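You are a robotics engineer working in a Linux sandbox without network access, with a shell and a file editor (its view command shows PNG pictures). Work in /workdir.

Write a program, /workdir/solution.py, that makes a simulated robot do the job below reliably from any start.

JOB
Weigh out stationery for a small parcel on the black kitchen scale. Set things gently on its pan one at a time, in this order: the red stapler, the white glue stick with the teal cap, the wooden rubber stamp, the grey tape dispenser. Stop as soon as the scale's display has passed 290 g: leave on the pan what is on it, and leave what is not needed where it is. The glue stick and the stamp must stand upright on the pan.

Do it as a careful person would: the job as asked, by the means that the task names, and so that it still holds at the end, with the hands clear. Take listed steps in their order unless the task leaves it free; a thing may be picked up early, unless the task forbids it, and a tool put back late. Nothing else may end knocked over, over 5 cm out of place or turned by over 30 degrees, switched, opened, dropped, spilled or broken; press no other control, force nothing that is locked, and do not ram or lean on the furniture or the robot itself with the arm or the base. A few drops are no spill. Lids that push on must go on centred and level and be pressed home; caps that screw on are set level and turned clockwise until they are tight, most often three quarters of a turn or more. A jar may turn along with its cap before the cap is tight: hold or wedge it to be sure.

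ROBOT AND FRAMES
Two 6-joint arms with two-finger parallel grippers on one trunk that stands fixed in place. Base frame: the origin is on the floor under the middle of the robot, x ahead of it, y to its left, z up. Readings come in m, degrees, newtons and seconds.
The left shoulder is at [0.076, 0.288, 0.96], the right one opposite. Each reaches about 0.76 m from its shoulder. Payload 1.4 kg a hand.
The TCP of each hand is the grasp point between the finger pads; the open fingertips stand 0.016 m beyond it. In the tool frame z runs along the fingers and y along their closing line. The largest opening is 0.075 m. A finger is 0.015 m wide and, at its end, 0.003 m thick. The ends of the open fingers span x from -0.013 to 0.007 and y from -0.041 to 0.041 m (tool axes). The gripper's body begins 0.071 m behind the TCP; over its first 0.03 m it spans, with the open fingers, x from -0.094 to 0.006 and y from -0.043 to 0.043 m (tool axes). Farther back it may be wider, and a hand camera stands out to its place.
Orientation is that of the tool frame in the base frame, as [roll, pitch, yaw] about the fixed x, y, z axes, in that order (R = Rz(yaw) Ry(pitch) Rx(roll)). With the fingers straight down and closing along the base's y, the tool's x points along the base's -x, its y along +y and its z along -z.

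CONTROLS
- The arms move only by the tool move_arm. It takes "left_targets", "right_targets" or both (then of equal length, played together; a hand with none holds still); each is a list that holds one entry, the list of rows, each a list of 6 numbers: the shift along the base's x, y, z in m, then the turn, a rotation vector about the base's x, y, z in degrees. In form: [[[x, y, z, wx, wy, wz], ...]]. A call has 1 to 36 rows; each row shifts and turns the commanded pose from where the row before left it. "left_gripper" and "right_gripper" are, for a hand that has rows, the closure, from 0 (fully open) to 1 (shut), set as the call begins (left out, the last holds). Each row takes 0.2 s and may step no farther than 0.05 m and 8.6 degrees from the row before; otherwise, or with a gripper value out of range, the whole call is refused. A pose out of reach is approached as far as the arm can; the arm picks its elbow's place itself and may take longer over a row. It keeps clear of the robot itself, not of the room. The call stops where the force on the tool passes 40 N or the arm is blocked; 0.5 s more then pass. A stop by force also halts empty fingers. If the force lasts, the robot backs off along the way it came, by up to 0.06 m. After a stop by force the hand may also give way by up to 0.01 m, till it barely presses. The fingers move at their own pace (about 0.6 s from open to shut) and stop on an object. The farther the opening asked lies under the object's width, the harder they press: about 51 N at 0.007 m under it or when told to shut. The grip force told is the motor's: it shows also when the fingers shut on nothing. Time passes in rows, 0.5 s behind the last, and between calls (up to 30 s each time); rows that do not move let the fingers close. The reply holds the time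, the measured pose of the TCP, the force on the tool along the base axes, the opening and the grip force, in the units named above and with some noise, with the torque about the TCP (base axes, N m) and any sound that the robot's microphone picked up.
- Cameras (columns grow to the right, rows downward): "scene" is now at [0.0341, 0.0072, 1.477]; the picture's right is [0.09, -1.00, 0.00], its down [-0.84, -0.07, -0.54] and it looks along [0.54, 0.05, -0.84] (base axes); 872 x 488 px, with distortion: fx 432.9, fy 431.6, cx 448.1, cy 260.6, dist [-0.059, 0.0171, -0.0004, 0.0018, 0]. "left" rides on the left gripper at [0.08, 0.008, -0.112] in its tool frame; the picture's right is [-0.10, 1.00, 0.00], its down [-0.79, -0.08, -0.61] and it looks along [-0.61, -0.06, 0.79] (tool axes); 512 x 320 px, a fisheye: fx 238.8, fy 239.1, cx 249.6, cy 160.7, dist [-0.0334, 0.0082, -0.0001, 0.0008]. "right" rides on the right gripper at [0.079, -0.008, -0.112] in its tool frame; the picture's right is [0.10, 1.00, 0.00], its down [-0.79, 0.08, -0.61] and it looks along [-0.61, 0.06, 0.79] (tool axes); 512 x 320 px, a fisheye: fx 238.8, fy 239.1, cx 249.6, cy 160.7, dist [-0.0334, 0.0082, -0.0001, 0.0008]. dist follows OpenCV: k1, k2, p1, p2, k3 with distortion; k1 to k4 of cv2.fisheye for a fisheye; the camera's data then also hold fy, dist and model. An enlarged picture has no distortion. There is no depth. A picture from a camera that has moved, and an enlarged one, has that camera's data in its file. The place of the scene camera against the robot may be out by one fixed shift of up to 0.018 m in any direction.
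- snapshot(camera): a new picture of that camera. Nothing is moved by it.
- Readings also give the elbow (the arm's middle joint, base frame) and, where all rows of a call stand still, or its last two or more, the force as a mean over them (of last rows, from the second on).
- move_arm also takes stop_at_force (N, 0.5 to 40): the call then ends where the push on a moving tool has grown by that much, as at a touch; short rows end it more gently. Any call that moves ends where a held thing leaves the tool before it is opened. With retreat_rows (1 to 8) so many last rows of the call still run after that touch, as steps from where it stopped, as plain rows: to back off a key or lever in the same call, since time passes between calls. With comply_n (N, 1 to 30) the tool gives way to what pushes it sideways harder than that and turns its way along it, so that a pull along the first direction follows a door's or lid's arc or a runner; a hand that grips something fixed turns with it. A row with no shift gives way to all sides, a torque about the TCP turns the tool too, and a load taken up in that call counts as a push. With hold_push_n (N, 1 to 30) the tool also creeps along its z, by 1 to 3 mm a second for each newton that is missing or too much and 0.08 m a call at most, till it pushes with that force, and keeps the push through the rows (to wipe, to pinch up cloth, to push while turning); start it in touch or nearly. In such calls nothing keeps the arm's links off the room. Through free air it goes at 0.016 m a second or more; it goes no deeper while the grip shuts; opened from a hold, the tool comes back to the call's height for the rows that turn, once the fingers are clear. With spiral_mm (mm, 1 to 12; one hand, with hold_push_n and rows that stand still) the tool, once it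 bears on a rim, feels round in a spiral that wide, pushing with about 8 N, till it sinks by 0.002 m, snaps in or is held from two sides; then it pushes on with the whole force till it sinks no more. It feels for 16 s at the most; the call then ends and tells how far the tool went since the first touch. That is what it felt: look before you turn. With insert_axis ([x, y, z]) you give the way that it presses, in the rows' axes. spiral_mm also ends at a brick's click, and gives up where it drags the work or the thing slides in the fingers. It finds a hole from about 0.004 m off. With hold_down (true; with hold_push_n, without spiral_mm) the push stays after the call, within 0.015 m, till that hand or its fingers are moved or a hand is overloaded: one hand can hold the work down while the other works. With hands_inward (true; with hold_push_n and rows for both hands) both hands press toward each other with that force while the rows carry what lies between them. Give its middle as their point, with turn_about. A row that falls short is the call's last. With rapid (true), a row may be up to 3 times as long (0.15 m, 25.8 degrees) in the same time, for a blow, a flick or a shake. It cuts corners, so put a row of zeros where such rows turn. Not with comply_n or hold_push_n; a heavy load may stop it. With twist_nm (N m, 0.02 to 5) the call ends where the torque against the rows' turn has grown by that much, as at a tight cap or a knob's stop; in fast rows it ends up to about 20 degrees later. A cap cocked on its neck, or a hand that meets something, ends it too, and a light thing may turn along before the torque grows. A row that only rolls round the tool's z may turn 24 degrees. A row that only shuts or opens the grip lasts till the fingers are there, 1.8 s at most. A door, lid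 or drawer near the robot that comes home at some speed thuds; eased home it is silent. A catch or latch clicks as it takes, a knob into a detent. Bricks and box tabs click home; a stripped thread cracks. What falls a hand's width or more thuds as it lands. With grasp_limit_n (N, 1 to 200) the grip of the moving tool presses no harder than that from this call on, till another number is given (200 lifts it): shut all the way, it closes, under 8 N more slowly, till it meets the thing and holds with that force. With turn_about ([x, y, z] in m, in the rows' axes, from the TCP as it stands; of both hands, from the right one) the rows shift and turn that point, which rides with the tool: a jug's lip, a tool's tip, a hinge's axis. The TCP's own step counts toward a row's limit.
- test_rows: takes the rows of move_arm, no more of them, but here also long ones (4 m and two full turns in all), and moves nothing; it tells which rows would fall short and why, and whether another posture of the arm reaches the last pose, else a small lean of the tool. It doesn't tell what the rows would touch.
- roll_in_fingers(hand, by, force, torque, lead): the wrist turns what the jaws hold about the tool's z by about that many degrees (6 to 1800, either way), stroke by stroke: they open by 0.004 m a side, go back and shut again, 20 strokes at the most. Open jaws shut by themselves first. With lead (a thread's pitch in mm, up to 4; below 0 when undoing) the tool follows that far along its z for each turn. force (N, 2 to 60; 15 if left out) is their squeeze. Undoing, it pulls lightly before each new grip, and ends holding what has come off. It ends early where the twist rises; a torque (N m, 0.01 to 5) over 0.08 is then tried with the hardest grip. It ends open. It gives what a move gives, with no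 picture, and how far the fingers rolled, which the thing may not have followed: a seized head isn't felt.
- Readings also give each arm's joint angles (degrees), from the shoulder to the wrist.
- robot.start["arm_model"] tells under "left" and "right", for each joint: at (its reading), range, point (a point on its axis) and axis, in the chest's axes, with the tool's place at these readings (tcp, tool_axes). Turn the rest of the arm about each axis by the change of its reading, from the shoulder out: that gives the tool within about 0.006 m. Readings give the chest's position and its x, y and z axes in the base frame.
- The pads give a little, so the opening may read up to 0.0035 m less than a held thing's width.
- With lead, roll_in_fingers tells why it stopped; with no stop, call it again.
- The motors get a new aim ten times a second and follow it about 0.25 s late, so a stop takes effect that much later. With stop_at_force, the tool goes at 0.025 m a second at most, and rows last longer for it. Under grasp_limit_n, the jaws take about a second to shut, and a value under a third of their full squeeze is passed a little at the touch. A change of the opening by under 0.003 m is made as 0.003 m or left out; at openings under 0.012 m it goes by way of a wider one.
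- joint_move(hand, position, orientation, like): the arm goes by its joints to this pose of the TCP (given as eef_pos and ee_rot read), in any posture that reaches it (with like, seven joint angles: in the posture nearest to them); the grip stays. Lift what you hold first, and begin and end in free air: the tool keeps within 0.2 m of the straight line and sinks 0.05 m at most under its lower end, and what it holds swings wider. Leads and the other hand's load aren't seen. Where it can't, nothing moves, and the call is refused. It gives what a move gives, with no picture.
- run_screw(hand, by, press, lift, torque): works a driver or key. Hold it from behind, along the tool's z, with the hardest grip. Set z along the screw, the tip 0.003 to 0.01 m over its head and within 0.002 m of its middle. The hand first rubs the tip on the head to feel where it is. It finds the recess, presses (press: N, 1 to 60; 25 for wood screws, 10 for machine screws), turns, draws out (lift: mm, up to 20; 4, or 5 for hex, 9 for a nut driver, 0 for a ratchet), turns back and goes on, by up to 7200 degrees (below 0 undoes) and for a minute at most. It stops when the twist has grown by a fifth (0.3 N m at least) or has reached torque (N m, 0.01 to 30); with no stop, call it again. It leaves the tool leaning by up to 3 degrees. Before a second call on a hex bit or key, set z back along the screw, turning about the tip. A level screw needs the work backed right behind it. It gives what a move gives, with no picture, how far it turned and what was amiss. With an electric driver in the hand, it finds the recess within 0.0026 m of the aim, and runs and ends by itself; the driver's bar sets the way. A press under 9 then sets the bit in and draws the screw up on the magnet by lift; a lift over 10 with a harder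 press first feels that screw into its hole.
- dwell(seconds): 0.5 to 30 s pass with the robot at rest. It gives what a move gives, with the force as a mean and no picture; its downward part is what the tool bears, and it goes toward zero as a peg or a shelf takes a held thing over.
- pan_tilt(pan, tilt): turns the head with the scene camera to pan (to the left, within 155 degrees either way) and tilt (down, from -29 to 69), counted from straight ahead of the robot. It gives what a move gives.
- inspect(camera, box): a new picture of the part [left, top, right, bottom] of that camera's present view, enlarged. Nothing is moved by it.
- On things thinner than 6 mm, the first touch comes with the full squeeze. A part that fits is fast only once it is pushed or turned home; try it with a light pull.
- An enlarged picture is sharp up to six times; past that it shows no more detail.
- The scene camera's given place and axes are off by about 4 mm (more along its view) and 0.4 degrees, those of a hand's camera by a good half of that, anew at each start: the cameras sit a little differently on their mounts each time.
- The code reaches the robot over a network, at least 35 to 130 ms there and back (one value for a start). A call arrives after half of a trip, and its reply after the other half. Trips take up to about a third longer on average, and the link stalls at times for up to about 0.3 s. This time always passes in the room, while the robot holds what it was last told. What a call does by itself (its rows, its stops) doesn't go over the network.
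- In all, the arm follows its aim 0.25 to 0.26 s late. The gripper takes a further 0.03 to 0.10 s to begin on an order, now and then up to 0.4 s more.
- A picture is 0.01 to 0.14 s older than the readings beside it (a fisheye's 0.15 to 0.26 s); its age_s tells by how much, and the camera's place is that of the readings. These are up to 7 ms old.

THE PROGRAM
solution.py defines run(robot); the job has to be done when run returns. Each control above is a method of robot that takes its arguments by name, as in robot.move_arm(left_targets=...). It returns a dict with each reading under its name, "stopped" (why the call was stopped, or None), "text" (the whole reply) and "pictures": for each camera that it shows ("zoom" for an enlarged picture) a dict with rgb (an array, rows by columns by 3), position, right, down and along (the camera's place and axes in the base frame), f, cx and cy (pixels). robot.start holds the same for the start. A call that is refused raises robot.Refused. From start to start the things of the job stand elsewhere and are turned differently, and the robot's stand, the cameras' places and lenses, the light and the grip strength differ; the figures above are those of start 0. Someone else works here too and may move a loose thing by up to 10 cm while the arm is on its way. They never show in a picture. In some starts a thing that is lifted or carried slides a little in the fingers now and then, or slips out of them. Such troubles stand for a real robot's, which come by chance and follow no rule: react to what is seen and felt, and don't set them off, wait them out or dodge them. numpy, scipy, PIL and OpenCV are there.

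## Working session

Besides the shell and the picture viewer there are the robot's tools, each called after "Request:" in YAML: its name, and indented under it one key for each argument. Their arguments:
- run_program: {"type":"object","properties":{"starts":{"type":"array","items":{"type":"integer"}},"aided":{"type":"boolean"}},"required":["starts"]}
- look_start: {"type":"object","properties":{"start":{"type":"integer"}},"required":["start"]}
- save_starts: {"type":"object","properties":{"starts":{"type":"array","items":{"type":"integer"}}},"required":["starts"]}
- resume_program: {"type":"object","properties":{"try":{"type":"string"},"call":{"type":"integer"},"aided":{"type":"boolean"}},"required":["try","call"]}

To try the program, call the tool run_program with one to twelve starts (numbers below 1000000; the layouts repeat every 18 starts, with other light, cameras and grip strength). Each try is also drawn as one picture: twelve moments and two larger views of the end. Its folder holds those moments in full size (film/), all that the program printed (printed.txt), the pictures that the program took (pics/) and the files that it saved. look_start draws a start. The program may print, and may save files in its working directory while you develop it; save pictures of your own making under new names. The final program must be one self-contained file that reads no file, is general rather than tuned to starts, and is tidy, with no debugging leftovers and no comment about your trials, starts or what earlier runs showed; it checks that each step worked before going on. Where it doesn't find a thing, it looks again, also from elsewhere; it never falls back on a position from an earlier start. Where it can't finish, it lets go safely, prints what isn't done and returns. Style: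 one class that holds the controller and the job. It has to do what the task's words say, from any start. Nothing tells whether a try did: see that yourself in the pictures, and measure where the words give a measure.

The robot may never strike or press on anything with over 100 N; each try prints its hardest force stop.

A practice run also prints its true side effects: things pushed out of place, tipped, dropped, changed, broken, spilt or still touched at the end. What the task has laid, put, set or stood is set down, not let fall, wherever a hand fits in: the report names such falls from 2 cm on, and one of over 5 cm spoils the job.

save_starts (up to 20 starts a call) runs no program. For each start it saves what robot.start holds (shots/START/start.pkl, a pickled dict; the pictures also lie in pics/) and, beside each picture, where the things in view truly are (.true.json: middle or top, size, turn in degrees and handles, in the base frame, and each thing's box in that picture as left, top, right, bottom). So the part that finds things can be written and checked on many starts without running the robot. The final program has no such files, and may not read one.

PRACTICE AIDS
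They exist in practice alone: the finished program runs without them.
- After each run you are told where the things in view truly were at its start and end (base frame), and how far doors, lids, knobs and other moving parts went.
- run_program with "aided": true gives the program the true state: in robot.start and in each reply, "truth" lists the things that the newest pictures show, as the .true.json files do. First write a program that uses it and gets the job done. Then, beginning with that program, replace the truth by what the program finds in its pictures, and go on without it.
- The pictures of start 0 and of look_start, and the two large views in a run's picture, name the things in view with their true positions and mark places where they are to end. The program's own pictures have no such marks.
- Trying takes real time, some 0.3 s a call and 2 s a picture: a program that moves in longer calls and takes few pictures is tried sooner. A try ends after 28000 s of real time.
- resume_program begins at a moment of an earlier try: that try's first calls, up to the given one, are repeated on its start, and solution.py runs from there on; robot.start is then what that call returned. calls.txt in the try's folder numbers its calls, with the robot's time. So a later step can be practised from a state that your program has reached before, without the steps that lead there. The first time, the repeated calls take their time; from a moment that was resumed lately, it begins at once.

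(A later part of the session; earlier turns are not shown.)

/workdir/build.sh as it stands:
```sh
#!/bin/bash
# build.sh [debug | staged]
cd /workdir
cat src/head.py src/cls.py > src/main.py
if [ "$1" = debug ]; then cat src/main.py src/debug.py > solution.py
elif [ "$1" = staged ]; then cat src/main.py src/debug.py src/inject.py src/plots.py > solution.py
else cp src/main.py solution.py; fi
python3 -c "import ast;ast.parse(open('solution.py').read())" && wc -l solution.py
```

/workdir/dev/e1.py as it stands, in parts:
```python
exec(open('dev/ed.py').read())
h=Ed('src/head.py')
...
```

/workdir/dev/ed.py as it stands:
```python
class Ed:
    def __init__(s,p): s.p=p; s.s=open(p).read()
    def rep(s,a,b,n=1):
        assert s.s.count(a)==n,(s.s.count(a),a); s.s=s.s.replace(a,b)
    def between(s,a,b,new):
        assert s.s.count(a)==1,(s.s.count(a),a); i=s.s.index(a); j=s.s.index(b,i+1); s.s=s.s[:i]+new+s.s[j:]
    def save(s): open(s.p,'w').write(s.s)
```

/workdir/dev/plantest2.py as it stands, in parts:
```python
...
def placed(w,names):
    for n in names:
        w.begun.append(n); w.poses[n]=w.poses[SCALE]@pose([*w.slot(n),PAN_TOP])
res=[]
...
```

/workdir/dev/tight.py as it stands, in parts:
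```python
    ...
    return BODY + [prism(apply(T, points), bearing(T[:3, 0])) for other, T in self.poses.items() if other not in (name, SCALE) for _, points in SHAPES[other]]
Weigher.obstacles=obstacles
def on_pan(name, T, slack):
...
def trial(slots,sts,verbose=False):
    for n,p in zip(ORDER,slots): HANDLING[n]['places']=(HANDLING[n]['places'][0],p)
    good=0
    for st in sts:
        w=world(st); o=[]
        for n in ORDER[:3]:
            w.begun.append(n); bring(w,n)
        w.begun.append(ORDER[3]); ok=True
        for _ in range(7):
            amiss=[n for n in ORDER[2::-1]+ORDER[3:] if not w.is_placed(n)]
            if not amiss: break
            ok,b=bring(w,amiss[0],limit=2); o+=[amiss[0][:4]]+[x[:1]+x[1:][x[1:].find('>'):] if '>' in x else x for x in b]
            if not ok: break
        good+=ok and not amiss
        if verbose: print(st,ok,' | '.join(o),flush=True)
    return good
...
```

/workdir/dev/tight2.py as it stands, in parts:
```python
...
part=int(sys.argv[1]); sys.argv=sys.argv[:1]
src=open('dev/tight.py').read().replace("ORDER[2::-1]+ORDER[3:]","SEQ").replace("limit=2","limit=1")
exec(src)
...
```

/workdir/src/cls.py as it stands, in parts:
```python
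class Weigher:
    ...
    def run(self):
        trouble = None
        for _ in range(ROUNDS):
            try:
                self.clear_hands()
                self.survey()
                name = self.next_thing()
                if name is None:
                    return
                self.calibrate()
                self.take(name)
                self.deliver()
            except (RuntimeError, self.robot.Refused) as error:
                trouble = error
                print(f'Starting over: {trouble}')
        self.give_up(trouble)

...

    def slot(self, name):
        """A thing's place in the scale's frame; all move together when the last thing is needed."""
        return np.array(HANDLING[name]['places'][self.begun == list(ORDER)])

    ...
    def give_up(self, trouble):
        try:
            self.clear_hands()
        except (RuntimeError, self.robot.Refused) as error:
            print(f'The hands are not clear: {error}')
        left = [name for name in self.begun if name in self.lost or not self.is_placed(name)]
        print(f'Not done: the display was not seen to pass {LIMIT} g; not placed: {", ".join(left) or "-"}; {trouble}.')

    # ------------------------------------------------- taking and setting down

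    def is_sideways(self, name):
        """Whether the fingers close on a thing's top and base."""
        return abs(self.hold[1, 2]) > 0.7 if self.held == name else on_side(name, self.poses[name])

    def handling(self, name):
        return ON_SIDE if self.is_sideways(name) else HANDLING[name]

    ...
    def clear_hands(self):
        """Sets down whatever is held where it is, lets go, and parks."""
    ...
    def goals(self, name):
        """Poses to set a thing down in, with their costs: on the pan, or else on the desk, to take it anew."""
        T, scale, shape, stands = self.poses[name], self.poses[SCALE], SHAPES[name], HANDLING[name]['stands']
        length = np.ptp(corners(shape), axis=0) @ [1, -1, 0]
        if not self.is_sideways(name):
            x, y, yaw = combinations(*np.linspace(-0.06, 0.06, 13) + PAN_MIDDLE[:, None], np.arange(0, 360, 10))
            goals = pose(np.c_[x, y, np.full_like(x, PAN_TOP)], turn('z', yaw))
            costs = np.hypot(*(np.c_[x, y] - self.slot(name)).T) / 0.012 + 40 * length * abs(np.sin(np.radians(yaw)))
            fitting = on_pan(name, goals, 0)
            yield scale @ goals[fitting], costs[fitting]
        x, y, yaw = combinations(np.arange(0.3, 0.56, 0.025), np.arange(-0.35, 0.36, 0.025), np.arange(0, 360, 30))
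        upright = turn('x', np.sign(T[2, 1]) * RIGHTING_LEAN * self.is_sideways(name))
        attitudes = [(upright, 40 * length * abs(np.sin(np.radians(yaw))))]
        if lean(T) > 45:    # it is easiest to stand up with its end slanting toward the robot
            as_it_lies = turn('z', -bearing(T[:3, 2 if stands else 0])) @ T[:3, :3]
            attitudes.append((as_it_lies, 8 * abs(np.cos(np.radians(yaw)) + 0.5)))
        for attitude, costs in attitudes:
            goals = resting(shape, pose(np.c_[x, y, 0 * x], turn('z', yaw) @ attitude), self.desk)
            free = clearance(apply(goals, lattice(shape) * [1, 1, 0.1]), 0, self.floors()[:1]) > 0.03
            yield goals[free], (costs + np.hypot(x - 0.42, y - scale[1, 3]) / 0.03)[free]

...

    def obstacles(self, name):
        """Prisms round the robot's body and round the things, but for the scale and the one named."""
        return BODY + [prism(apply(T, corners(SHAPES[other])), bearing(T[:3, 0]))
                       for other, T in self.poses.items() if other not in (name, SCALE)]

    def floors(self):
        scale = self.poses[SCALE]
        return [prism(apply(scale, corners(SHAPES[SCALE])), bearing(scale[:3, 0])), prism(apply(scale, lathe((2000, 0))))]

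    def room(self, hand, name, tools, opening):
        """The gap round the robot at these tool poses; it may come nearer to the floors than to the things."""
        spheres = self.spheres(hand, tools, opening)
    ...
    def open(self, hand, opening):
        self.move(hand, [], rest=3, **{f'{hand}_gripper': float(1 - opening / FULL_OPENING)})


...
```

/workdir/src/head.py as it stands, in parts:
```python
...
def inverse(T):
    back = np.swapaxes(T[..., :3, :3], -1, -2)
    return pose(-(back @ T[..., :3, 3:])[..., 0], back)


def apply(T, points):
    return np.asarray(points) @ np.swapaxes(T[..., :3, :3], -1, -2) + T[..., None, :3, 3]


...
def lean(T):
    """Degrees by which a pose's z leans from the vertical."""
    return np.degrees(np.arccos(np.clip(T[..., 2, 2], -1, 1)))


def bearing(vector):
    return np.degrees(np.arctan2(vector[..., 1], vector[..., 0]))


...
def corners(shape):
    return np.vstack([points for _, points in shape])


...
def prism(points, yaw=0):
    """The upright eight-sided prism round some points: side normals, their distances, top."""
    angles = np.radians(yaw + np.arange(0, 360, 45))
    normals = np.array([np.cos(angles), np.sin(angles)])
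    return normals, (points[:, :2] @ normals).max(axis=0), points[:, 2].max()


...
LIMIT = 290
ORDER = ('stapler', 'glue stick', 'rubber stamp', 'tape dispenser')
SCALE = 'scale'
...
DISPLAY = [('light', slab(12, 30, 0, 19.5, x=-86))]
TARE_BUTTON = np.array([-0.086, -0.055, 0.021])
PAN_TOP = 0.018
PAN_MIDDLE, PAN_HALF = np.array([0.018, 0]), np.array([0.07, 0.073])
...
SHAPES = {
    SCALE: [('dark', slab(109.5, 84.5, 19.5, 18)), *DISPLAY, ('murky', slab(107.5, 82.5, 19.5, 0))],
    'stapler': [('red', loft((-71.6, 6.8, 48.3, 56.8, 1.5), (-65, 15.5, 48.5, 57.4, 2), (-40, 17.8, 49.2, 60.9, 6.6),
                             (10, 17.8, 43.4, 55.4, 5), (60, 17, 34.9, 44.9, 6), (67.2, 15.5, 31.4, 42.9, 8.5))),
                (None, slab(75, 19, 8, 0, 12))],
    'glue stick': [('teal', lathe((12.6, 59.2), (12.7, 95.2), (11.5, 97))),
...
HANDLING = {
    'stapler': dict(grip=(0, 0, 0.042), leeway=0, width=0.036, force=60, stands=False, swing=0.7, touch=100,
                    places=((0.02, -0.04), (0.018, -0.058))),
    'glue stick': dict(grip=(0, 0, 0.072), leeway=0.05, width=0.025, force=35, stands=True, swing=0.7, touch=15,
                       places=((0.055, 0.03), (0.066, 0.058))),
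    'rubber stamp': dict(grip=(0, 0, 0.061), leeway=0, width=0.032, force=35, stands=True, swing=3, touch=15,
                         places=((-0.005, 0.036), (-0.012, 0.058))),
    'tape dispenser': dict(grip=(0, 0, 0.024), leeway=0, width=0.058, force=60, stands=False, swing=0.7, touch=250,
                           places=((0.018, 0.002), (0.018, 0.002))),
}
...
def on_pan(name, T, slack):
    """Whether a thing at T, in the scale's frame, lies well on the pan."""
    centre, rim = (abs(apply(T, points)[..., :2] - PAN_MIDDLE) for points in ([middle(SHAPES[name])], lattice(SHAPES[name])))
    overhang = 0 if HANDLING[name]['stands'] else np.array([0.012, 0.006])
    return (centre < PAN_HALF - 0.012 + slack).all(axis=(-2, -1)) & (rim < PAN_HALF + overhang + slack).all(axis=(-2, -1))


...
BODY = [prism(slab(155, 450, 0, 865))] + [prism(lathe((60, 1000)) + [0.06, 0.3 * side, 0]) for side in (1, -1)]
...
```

```bash
cd /workdir && cat > dev/tight3.py <<'EOF'
import sys
a=sys.argv[1:]; sys.argv=sys.argv[:1]
src=open('dev/tight.py').read().replace("ORDER[2::-1]+ORDER[3:]","ORDER")
if a[0]=='whole': src=src.replace("Weigher.obstacles=obstacles","")
exec(src)
print(trial(eval(a[1]),range(18),True))
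EOF
(python3 dev/tight3.py parts "[(0.018, -0.06), (-0.042, -0.01), (0.058, -0.01), (0.018, 0.06)]" > /tmp/t0 2>&1 & python3 dev/tight3.py whole "[(0.018, -0.06), (-0.042, -0.01), (0.058, -0.01), (0.018, 0.06)]" > /tmp/t1 2>&1; wait); cat /tmp/t0 | cut -c1-250; cut -c1-9 /tmp/t1 | tr '\n' ' '
```

```text
0 False glue | r>h  85 t 55 s0.0 (-42,-10,   0) z97 0.2s | rubb | FAIL rubber stamp
1 True stap | r>h  -0 t 30 s0.0 ( 18,-60, 180) z37 0.0s | glue | r>h  75 t 40 s0.0 (-42,-10, 180) z54 0.2s | rubb | r>h  50 t 35 s0.5 ( 58,-10,-170) z133 0.3s | tape | r>h   0 t 30 s0.1 ( 18, 60, 180) z133 0.3s
2 True stap | r>h  -0 t 30 s0.0 ( 18,-60, 180) z37 0.0s | glue | r>h  60 t 35 s0.0 (-42,-10,-100) z54 0.2s | rubb | r>h  90 t 55 s1.2 ( 58,-10, 160) z133 0.3s | tape | r>h   0 t 30 s0.5 ( 18, 60,   0) z133 0.3s
3 True stap | r>h  -0 t 25 s0.0 ( 18,-60, 180) z37 0.0s | glue | r>h  75 t 35 s0.0 (-42,-10, 170) z54 0.2s | rubb | r>h  90 t 50 s0.9 ( 58,-10,   0) z133 0.4s | tape | r>h  -0 t 25 s0.6 ( 18, 60, 180) z133 0.3s
4 True stap | r>h  -0 t 25 s0.0 ( 18,-60, 180) z37 0.0s | glue | r>h  70 t 30 s0.0 (-42,-10, -80) z54 0.2s | rubb | r>h  60 t 30 s0.0 ( 58,-10,   0) z37 0.1s | tape | r>h  -0 t 25 s0.0 ( 18, 60, 180) z133 0.4s
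5 False stap | r>h  -0 t 40 s0.0 ( 18,-60, 180) z37 0.0s | glue | r>h  80 t 50 s0.0 (-42,-10,  80) z97 0.5s | rubb | FAIL rubber stamp
6 True stap | r>h  -0 t 35 s0.0 ( 18,-60,   0) z37 0.0s | glue | r>h  60 t 40 s0.0 (-42,-10, 180) z57 0.2s | rubb | r>h  60 t 40 s2.7 ( 58,-10,   0) z48 0.2s | tape | r>h  -0 t 45 s0.0 (-216,  0, 180) z37 0.5s | l>h  -0 t 35 s1.3 ( 18, 60, 180) z46 0
7 True stap | r>h   0 t 25 s0.0 ( 18,-60,   0) z37 0.0s | glue | r>h  85 t 25 s0.0 (-42,-10, -90) z54 0.3s | rubb | r>h  85 t 20 s0.0 ( 58,-10, 180) z37 0.1s | tape | r>h  -0 t 30 s0.0 ( 18, 60,   0) z133 0.5s
8 True stap | r>h   0 t 25 s0.0 ( 18,-60,   0) z37 0.0s | glue | r>h  80 t 30 s0.0 (-42,-10, 180) z54 0.4s | rubb | r>h  75 t 20 s0.0 ( 58,-10,   0) z37 0.2s | tape | r>h   0 t 25 s0.0 ( 18, 60,   0) z133 0.5s
9 True stap | r>h  -0 t 15 s0.0 ( 18,-60, 180) z37 0.0s | glue | r>h  60 t 30 s0.0 (-42,-10, 170) z97 0.8s | rubb | r>h  70 t 15 s0.0 ( 58,-10,   0) z37 0.1s | tape | r>h  -0 t 30 s0.0 ( 18, 60, 180) z133 0.5s
10 True stap | r>h   0 t 25 s0.0 ( 18,-60,   0) z37 0.0s | glue | r>h  90 t 40 s0.0 (-42,-10, -90) z57 0.3s | rubb | r>h  50 t 45 s0.0 ( 58,-10,-170) z97 0.3s | tape | r>h  -0 t 30 s0.1 ( 18, 60, 180) z133 0.4s
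11 True stap | r>h  -0 t 25 s0.0 ( 18,-60, 180) z37 0.0s | glue | r>h  70 t 35 s0.0 (-42,-10, 180) z54 0.2s | rubb | r>h  60 t 30 s0.5 ( 58,-10, 180) z37 0.1s | tape | r>h  -0 t 30 s0.2 ( 18, 60, 180) z133 0.4s
12 True stap | r>h  -0 t 25 s0.0 ( 18,-60, 180) z37 0.0s | glue | r>h  80 t 35 s0.0 (-42,-10, -90) z54 0.4s | rubb | r>h  75 t 20 s0.0 ( 58,-10, 180) z37 0.2s | tape | r>h   0 t 25 s0.0 ( 18, 60,   0) z133 0.5s
13 True stap | r>h   0 t 30 s0.0 ( 18,-60,   0) z37 0.0s | glue | r>h  60 t 40 s0.0 (-42,-10, 100) z54 0.2s | rubb | r>h  60 t 35 s0.7 ( 58,-10,   0) z37 0.1s | tape | r>h   0 t 30 s1.2 ( 18, 60,   0) z133 0.3s
14 True stap | r>h  -0 t 30 s0.0 ( 18,-60, 180) z37 0.0s | glue | l>h -80 t 35 s0.0 (-42,-10, 170) z37 0.1s | rubb | r>h  50 t 35 s0.4 ( 58,-10, 180) z37 0.2s | tape | r>h   0 t 35 s1.5 ( 18, 60,   0) z133 0.2s
15 True stap | r>h  -0 t 25 s0.0 ( 18,-60, 180) z37 0.0s | glue | r>h  80 t 30 s0.0 (-42,-10, -90) z54 0.2s | rubb | r>h  75 t 20 s0.1 ( 58,-10,   0) z37 0.2s | tape | r>h  -0 t 25 s0.0 ( 18, 60,   0) z133 0.5s
16 False glue | r>h  90 t 55 s1.2 (-42,-10, 170) z97 0.1s | rubb | FAIL rubber stamp
17 True stap | r>h   0 t 25 s0.0 ( 18,-60,   0) z37 0.0s | glue | r>h  80 t 35 s0.0 (-42,-10, 170) z54 0.4s | rubb | r>h  70 t 25 s0.0 ( 58,-10, 180) z37 0.1s | tape | r>h  -0 t 30 s0.0 ( 18, 60, 180) z133 0.5s
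15
0 False g 1 False s 2 True st 3 False s 4 False s 5 False s 6 False s 7 False s 8 False s 9 False s 10 False  11 False  12 False  13 False  14 False  15 False  16 False  17 False  1 
```

```bash
cd /workdir && cat > dev/e3.py <<'EOF'
exec(open('dev/ed.py').read())
h=Ed('src/head.py')
h.rep("places=((0.02, -0.04), (0.018, -0.058))","places=((0.02, -0.04), (0.018, -0.06))")
h.rep("places=((0.055, 0.03), (0.066, 0.058))","places=((0.055, 0.03), (-0.042, -0.01))")
h.rep("places=((-0.005, 0.036), (-0.012, 0.058))","places=((-0.005, 0.036), (0.058, -0.01))")
h.rep("places=((0.018, 0.002), (0.018, 0.002))","places=((0.018, 0.06), (0.018, 0.06))")
h.rep("TARE_BUTTON = np.array([-0.086, -0.055, 0.021])\n","")
h.save()
c=Ed('src/cls.py')
c.between("    def slot(self, name):","    # ------------------------------------------------- taking",'''    def off_place(self, name, T):
        """How far a thing at T, in the scale's frame, is from its place; all move up when the last thing is needed."""
        return np.linalg.norm(T[..., :2, 3] - HANDLING[name]['places'][ORDER[-1] in self.begun], axis=-1)

    def fits_pan(self, name, T, slack):
        if ORDER[-1] in self.begun:
            return on_pan(name, T, slack + 0.011) & (self.off_place(name, T) < slack + 0.005)
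        return on_pan(name, T, slack)

    def is_placed(self, name):
        T = inverse(self.poses[SCALE]) @ self.poses[name]
        return self.fits_pan(name, T, 0.007) and lean(T) < 10

    def give_up(self, trouble):
        try:
            self.clear_hands()
        except (RuntimeError, self.robot.Refused) as error:
            print(f'The hands are not clear: {error}.')
        print(f'Not done: the display was not seen to pass {LIMIT} g; {trouble}.')
        for name in self.begun:
            if name in self.lost or not self.is_placed(name):
                print(f'The {name} is not known to be in its place on the pan.')

''')
c.rep("        trouble = None\n","        trouble = 'things do not get to their places'\n")
c.rep("""            costs = np.hypot(*(np.c_[x, y] - self.slot(name)).T) / 0.012 + 40 * length * abs(np.sin(np.radians(yaw)))
            fitting = on_pan(name, goals, 0)
""","""            costs = self.off_place(name, goals) / 0.012 + 40 * length * abs(np.sin(np.radians(yaw)))
            fitting = self.fits_pan(name, goals, 0)
""")
c.between("    def obstacles(self, name):","    def floors",'''    def obstacles(self, name):
        """Prisms round the robot's body and round the things, but for the scale and the one named."""
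        prisms = list(BODY)
        for other, T in self.poses.items():
            if other not in (name, SCALE):
                shape = SHAPES[other]
                parts = [points for _, points in shape] if HANDLING[other]['stands'] else [corners(shape)]
                prisms += [prism(apply(T, points), bearing(T[:3, 0])) for points in parts]
        return prisms

''')
c.save()
p=Ed('dev/plantest2.py'); p.rep("*w.slot(n)","*HANDLING[n]['places'][0]"); p.save()
EOF
python3 dev/e3.py; cat > src/plots.py <<'EOF'
PLOTS = [
 [['drop', 'stapler', 0.004], ['fail', 'glue stick', 0.03]],
 [['drop', 'stapler', 0.012], ['hide', 'rubber stamp']],
 [['drop', 'stapler', 0.008], ['blind']],
 [['limit']],
]
EOF
./build.sh staged; python3 dev/plantest.py 0 5 9 16 | cut -c1-230
```

```text
1432 solution.py
 0 r h -47 t 40 s0.0>h   0 t 40 s0.0 ( 18,-50, 180) z37 0.1s | l h -90 t 55 s0.0>h -31 t 55 s0.3 ( 48, 30, -80) z37 0.9s | l h -75 t 45 s0.0>h -28 t 45 s0.0 (-12, 40, 180) z37 0.2s [6, 6]
 5 r h  70 t 30 s0.0>h  10 t 30 s0.7 ( 18,-40,-170) z37 0.1s | l h -30 t 50 s0.0>h -29 t 50 s0.3 ( 48, 40,   0) z37 0.8s | l h -75 t 40 s0.0>h -32 t 40 s0.0 (-12, 40, -90) z38 0.3s [6, 6]
 9 r h -48 t 20 s0.0>h  -0 t 20 s0.0 ( 18,-40, 180) z37 0.1s | r h -15 t 25 s0.0>h -13 t 25 s0.0 ( 58, 30,  80) z38 0.2s | l h-105 t 40 s0.0>h -72 t 40 s0.0 (-12, 40,   0) z38 0.3s [6, 6]
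16 r h -11 t 40 s0.0>h   0 t 40 s0.3 ( 18,-50, 180) z37 0.1s | l h -45 t 60 s0.0>h -36 t 60 s0.4 ( 48, 30,  80) z37 0.7s | l h -60 t 45 s0.0>h -21 t 45 s0.2 (-12, 40,-140) z37 0.3s [6, 6]
```

Request:
run_program:
  starts: [2163,2182,2207,2216]
  aided: true

```text
start 2163: the program ran to its end; ended at 672 s after 624 calls; force stops 0; side effects: none; picture: runs/015_start2163/film.png
truly, at the start (base frame, m): stapler middle [0.55, -0.232, 0.756], turned -136.0 degrees; kitchen scale pan top [0.528, -0.064, 0.758], turned -90.0 degrees; glue stick middle [0.421, 0.152, 0.788], turned 113.0 degrees; rubber stamp middle [0.371, 0.286, 0.779], turned -117.0 degrees; tape dispenser middle [0.474, -0.378, 0.776], turned -170.0 degrees; brown paper bag middle [0.38, -0.675, 0.885]; kitchen scale middle [0.51, -0.064, 0.749], turned -90.0 degrees; kitchen scale tare button middle [0.424, -0.119, 0.759], slid to -0.0 (shut 0.0, open 0.002); stapler arm middle [0.549, -0.233, 0.781], turned to -0.0 degrees (shut 0.0, open 9.0)
truly, at the end (base frame, m): stapler middle [0.531, -0.105, 0.774], turned 180.0 degrees; kitchen scale pan top [0.528, -0.064, 0.758], turned -90.0 degrees; glue stick middle [0.566, -0.034, 0.806], turned 111.0 degrees; rubber stamp middle [0.508, -0.025, 0.797], turned -90.0 degrees; tape dispenser middle [0.474, -0.378, 0.776], turned -170.0 degrees; brown paper bag middle [0.38, -0.675, 0.885]; kitchen scale tare button middle [0.424, -0.119, 0.759], slid to -0.0 (shut 0.0, open 0.002)
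truly, parts that move: kitchen scale tare button slides from 0 (shut) to 2 (open) mm: -0 at the start, -0 to -0 on the way, -0 at the end; stapler arm turns from 0 (shut) to 9 (open) degrees: -0 at the start, -0 to 9 on the way, -0 at the end; button of the rear black pen slides from 0 (shut) to 6 (open) mm: -0 at the start, -0 to -0 on the way, -0 at the end; button of the front black pen slides from 0 (shut) to 6 (open) mm: -0 at the start, -0 to -0 on the way, -0 at the end; button of the side black pen slides from 0 (shut) to 6 (open) mm: -0 at the start, -0 to -0 on the way, -0 at the end
staged [['drop', 'stapler', 0.004], ['fail', 'glue stick', 0.03]]
The display reads 0 g.
Starting over: staged slip
The display reads 230 g.
Starting over: staged failure
The display reads 270 g.
The display reads 315 g.

start 2182: the program ran to its end; ended at 359 s after 254 calls; force stops 0; side effects: stapler tipped; picture: runs/015_start2182/film.png
truly, at the start (base frame, m): stapler middle [0.437, -0.328, 0.756], turned 160.0 degrees; kitchen scale pan top [0.528, -0.187, 0.758], turned -90.0 degrees; glue stick middle [0.333, -0.01, 0.788], turned -121.0 degrees; rubber stamp middle [0.344, 0.075, 0.779], turned 42.0 degrees; tape dispenser middle [0.484, -0.466, 0.776], turned -165.0 degrees; stapler arm middle [0.436, -0.328, 0.781], turned to -0.0 degrees (shut 0.0, open 9.0); kitchen scale tare button middle [0.424, -0.242, 0.759], slid to -0.0 (shut 0.0, open 0.002); kitchen scale middle [0.51, -0.187, 0.749], turned -90.0 degrees
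truly, at the end (base frame, m): stapler middle [0.323, -0.233, 0.759], turned 122.0 degrees; kitchen scale pan top [0.528, -0.187, 0.758], turned -90.0 degrees; glue stick middle [0.333, -0.01, 0.788], turned -121.0 degrees; rubber stamp middle [0.344, 0.075, 0.779], turned 42.0 degrees; tape dispenser middle [0.484, -0.466, 0.776], turned -165.0 degrees; stapler arm middle [0.301, -0.246, 0.758], turned to -0.0 degrees (shut 0.0, open 9.0); kitchen scale tare button middle [0.424, -0.242, 0.759], slid to -0.0 (shut 0.0, open 0.002); brown paper bag middle [0.38, -0.775, 0.885]; kitchen scale middle [0.51, -0.187, 0.749], turned -90.0 degrees
truly, parts that move: stapler arm turns from 0 (shut) to 9 (open) degrees: -0 at the start, -0 to 9 on the way, -0 at the end; kitchen scale tare button slides from 0 (shut) to 2 (open) mm: -0 at the start, -0 to -0 on the way, -0 at the end; button of the front black pen slides from 0 (shut) to 6 (open) mm: -0 at the start, -0 to -0 on the way, -0 at the end; button of the side black pen slides from 0 (shut) to 6 (open) mm: -0 at the start, -0 to -0 on the way, -0 at the end; button of the rear black pen slides from 0 (shut) to 6 (open) mm: -0 at the start, -0 to -0 on the way, -0 at the end
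staged [['drop', 'stapler', 0.012], ['hide', 'rubber stamp']]
The display reads 0 g.
Starting over: staged slip
Starting over: no way to move the stapler
Starting over: no way to move the stapler
Starting over: no way to move the stapler
Starting over: the stapler is not where it was
Starting over: no way to move the stapler
Starting over: no way to move the stapler
Starting over: no way to move the stapler
Starting over: no way to move the stapler
Starting over: no way to move the stapler
Starting over: no way to move the stapler
Starting over: no way to move the stapler
Starting over: no way to move the stapler
Starting over: no way to move the stapler
Starting over: no way to move the stapler
Not done: the display was not seen to pass 290 g; no way to move the stapler.
The stapler is not known to be in its place on the pan.

start 2207: the program ran to its end; ended at 319 s after 264 calls; force stops 0; side effects: none; picture: runs/015_start2207/film.png
truly, at the start (base frame, m): stapler middle [0.466, -0.284, 0.756], turned -128.0 degrees; kitchen scale pan top [0.527, -0.05, 0.758], turned -90.0 degrees; glue stick middle [0.341, 0.007, 0.788], turned 144.0 degrees; rubber stamp middle [0.355, 0.161, 0.779], turned 91.0 degrees; tape dispenser middle [0.361, -0.472, 0.776], turned 63.0 degrees; brown paper bag middle [0.33, -0.725, 0.885]; kitchen scale tare button middle [0.423, -0.105, 0.759], slid to -0.0 (shut 0.0, open 0.002); kitchen scale middle [0.509, -0.05, 0.749], turned -90.0 degrees; stapler arm middle [0.465, -0.285, 0.781], turned to -0.0 degrees (shut 0.0, open 9.0)
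truly, at the end (base frame, m): stapler middle [0.531, -0.089, 0.774], turned -180.0 degrees; kitchen scale pan top [0.527, -0.05, 0.758], turned -90.0 degrees; glue stick middle [0.568, -0.019, 0.806], turned 132.0 degrees; rubber stamp middle [0.498, -0.012, 0.797], turned -180.0 degrees; tape dispenser middle [0.361, -0.472, 0.776], turned 63.0 degrees; brown paper bag middle [0.33, -0.725, 0.885]; kitchen scale tare button middle [0.423, -0.105, 0.759], slid to -0.0 (shut 0.0, open 0.002)
truly, parts that move: kitchen scale tare button slides from 0 (shut) to 2 (open) mm: -0 at the start, -0 to -0 on the way, -0 at the end; stapler arm turns from 0 (shut) to 9 (open) degrees: -0 at the start, -0 to 9 on the way, -0 at the end; button of the front black pen slides from 0 (shut) to 6 (open) mm: -0 at the start, -0 to -0 on the way, -0 at the end; button of the side black pen slides from 0 (shut) to 6 (open) mm: -0 at the start, -0 to -0 on the way, -0 at the end; button of the rear black pen slides from 0 (shut) to 6 (open) mm: -0 at the start, -0 to -0 on the way, -0 at the end
staged [['drop', 'stapler', 0.008], ['blind']]
The display reads 0 g.
Starting over: staged slip
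The display reads 230 g.
The display reads 270 g.
The display reads 315 g.

start 2216: the program ran to its end; ended at 409 s after 420 calls; force stops 0; side effects: tape dispenser was pushed out of place; tape dispenser was to be left alone; picture: runs/015_start2216/film.png
truly, at the start (base frame, m): stapler middle [0.474, -0.243, 0.756], turned -96.0 degrees; kitchen scale pan top [0.536, -0.05, 0.758], turned -90.0 degrees; glue stick middle [0.338, 0.12, 0.788], turned -159.0 degrees; rubber stamp middle [0.378, 0.198, 0.779], turned 26.0 degrees; tape dispenser middle [0.442, -0.401, 0.776], turned -31.0 degrees; brown paper bag middle [0.33, -0.725, 0.885]; kitchen scale tare button middle [0.432, -0.105, 0.759], slid to -0.0 (shut 0.0, open 0.002); kitchen scale middle [0.518, -0.05, 0.749], turned -90.0 degrees; stapler arm middle [0.474, -0.244, 0.781], turned to -0.0 degrees (shut 0.0, open 9.0); green highlighter cap middle [0.711, -0.345, 0.847], turned -163.0 degrees
truly, at the end (base frame, m): stapler middle [0.539, -0.11, 0.774], turned -180.0 degrees; kitchen scale pan top [0.536, -0.05, 0.758], turned -90.0 degrees; glue stick middle [0.476, -0.06, 0.806], turned -135.0 degrees; rubber stamp middle [0.575, -0.058, 0.797], turned 21.0 degrees; tape dispenser middle [0.533, 0.011, 0.794], turned 0.0 degrees; brown paper bag middle [0.33, -0.725, 0.885]; kitchen scale tare button middle [0.432, -0.105, 0.759], slid to -0.0 (shut 0.0, open 0.002)
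truly, parts that move: kitchen scale tare button slides from 0 (shut) to 2 (open) mm: -0 at the start, -0 to -0 on the way, -0 at the end; stapler arm turns from 0 (shut) to 9 (open) degrees: -0 at the start, -0 to 0.1 on the way, -0 at the end; button of the front black pen slides from 0 (shut) to 6 (open) mm: -0 at the start, -0 to -0 on the way, -0 at the end; button of the side black pen slides from 0 (shut) to 6 (open) mm: -0 at the start, -0 to -0 on the way, -0 at the end; button of the blue pen slides from 0 (shut) to 6 (open) mm: -0 at the start, -0 to -0 on the way, -0 at the end; button of the rear black pen slides from 0 (shut) to 6 (open) mm: -0 at the start, -0 to -0 on the way, -0 at the end
staged [['limit']]
The display reads 0 g.
The display reads 230 g.
The display reads 270 g.
The display reads 315 g.
The display reads 935 g.
```

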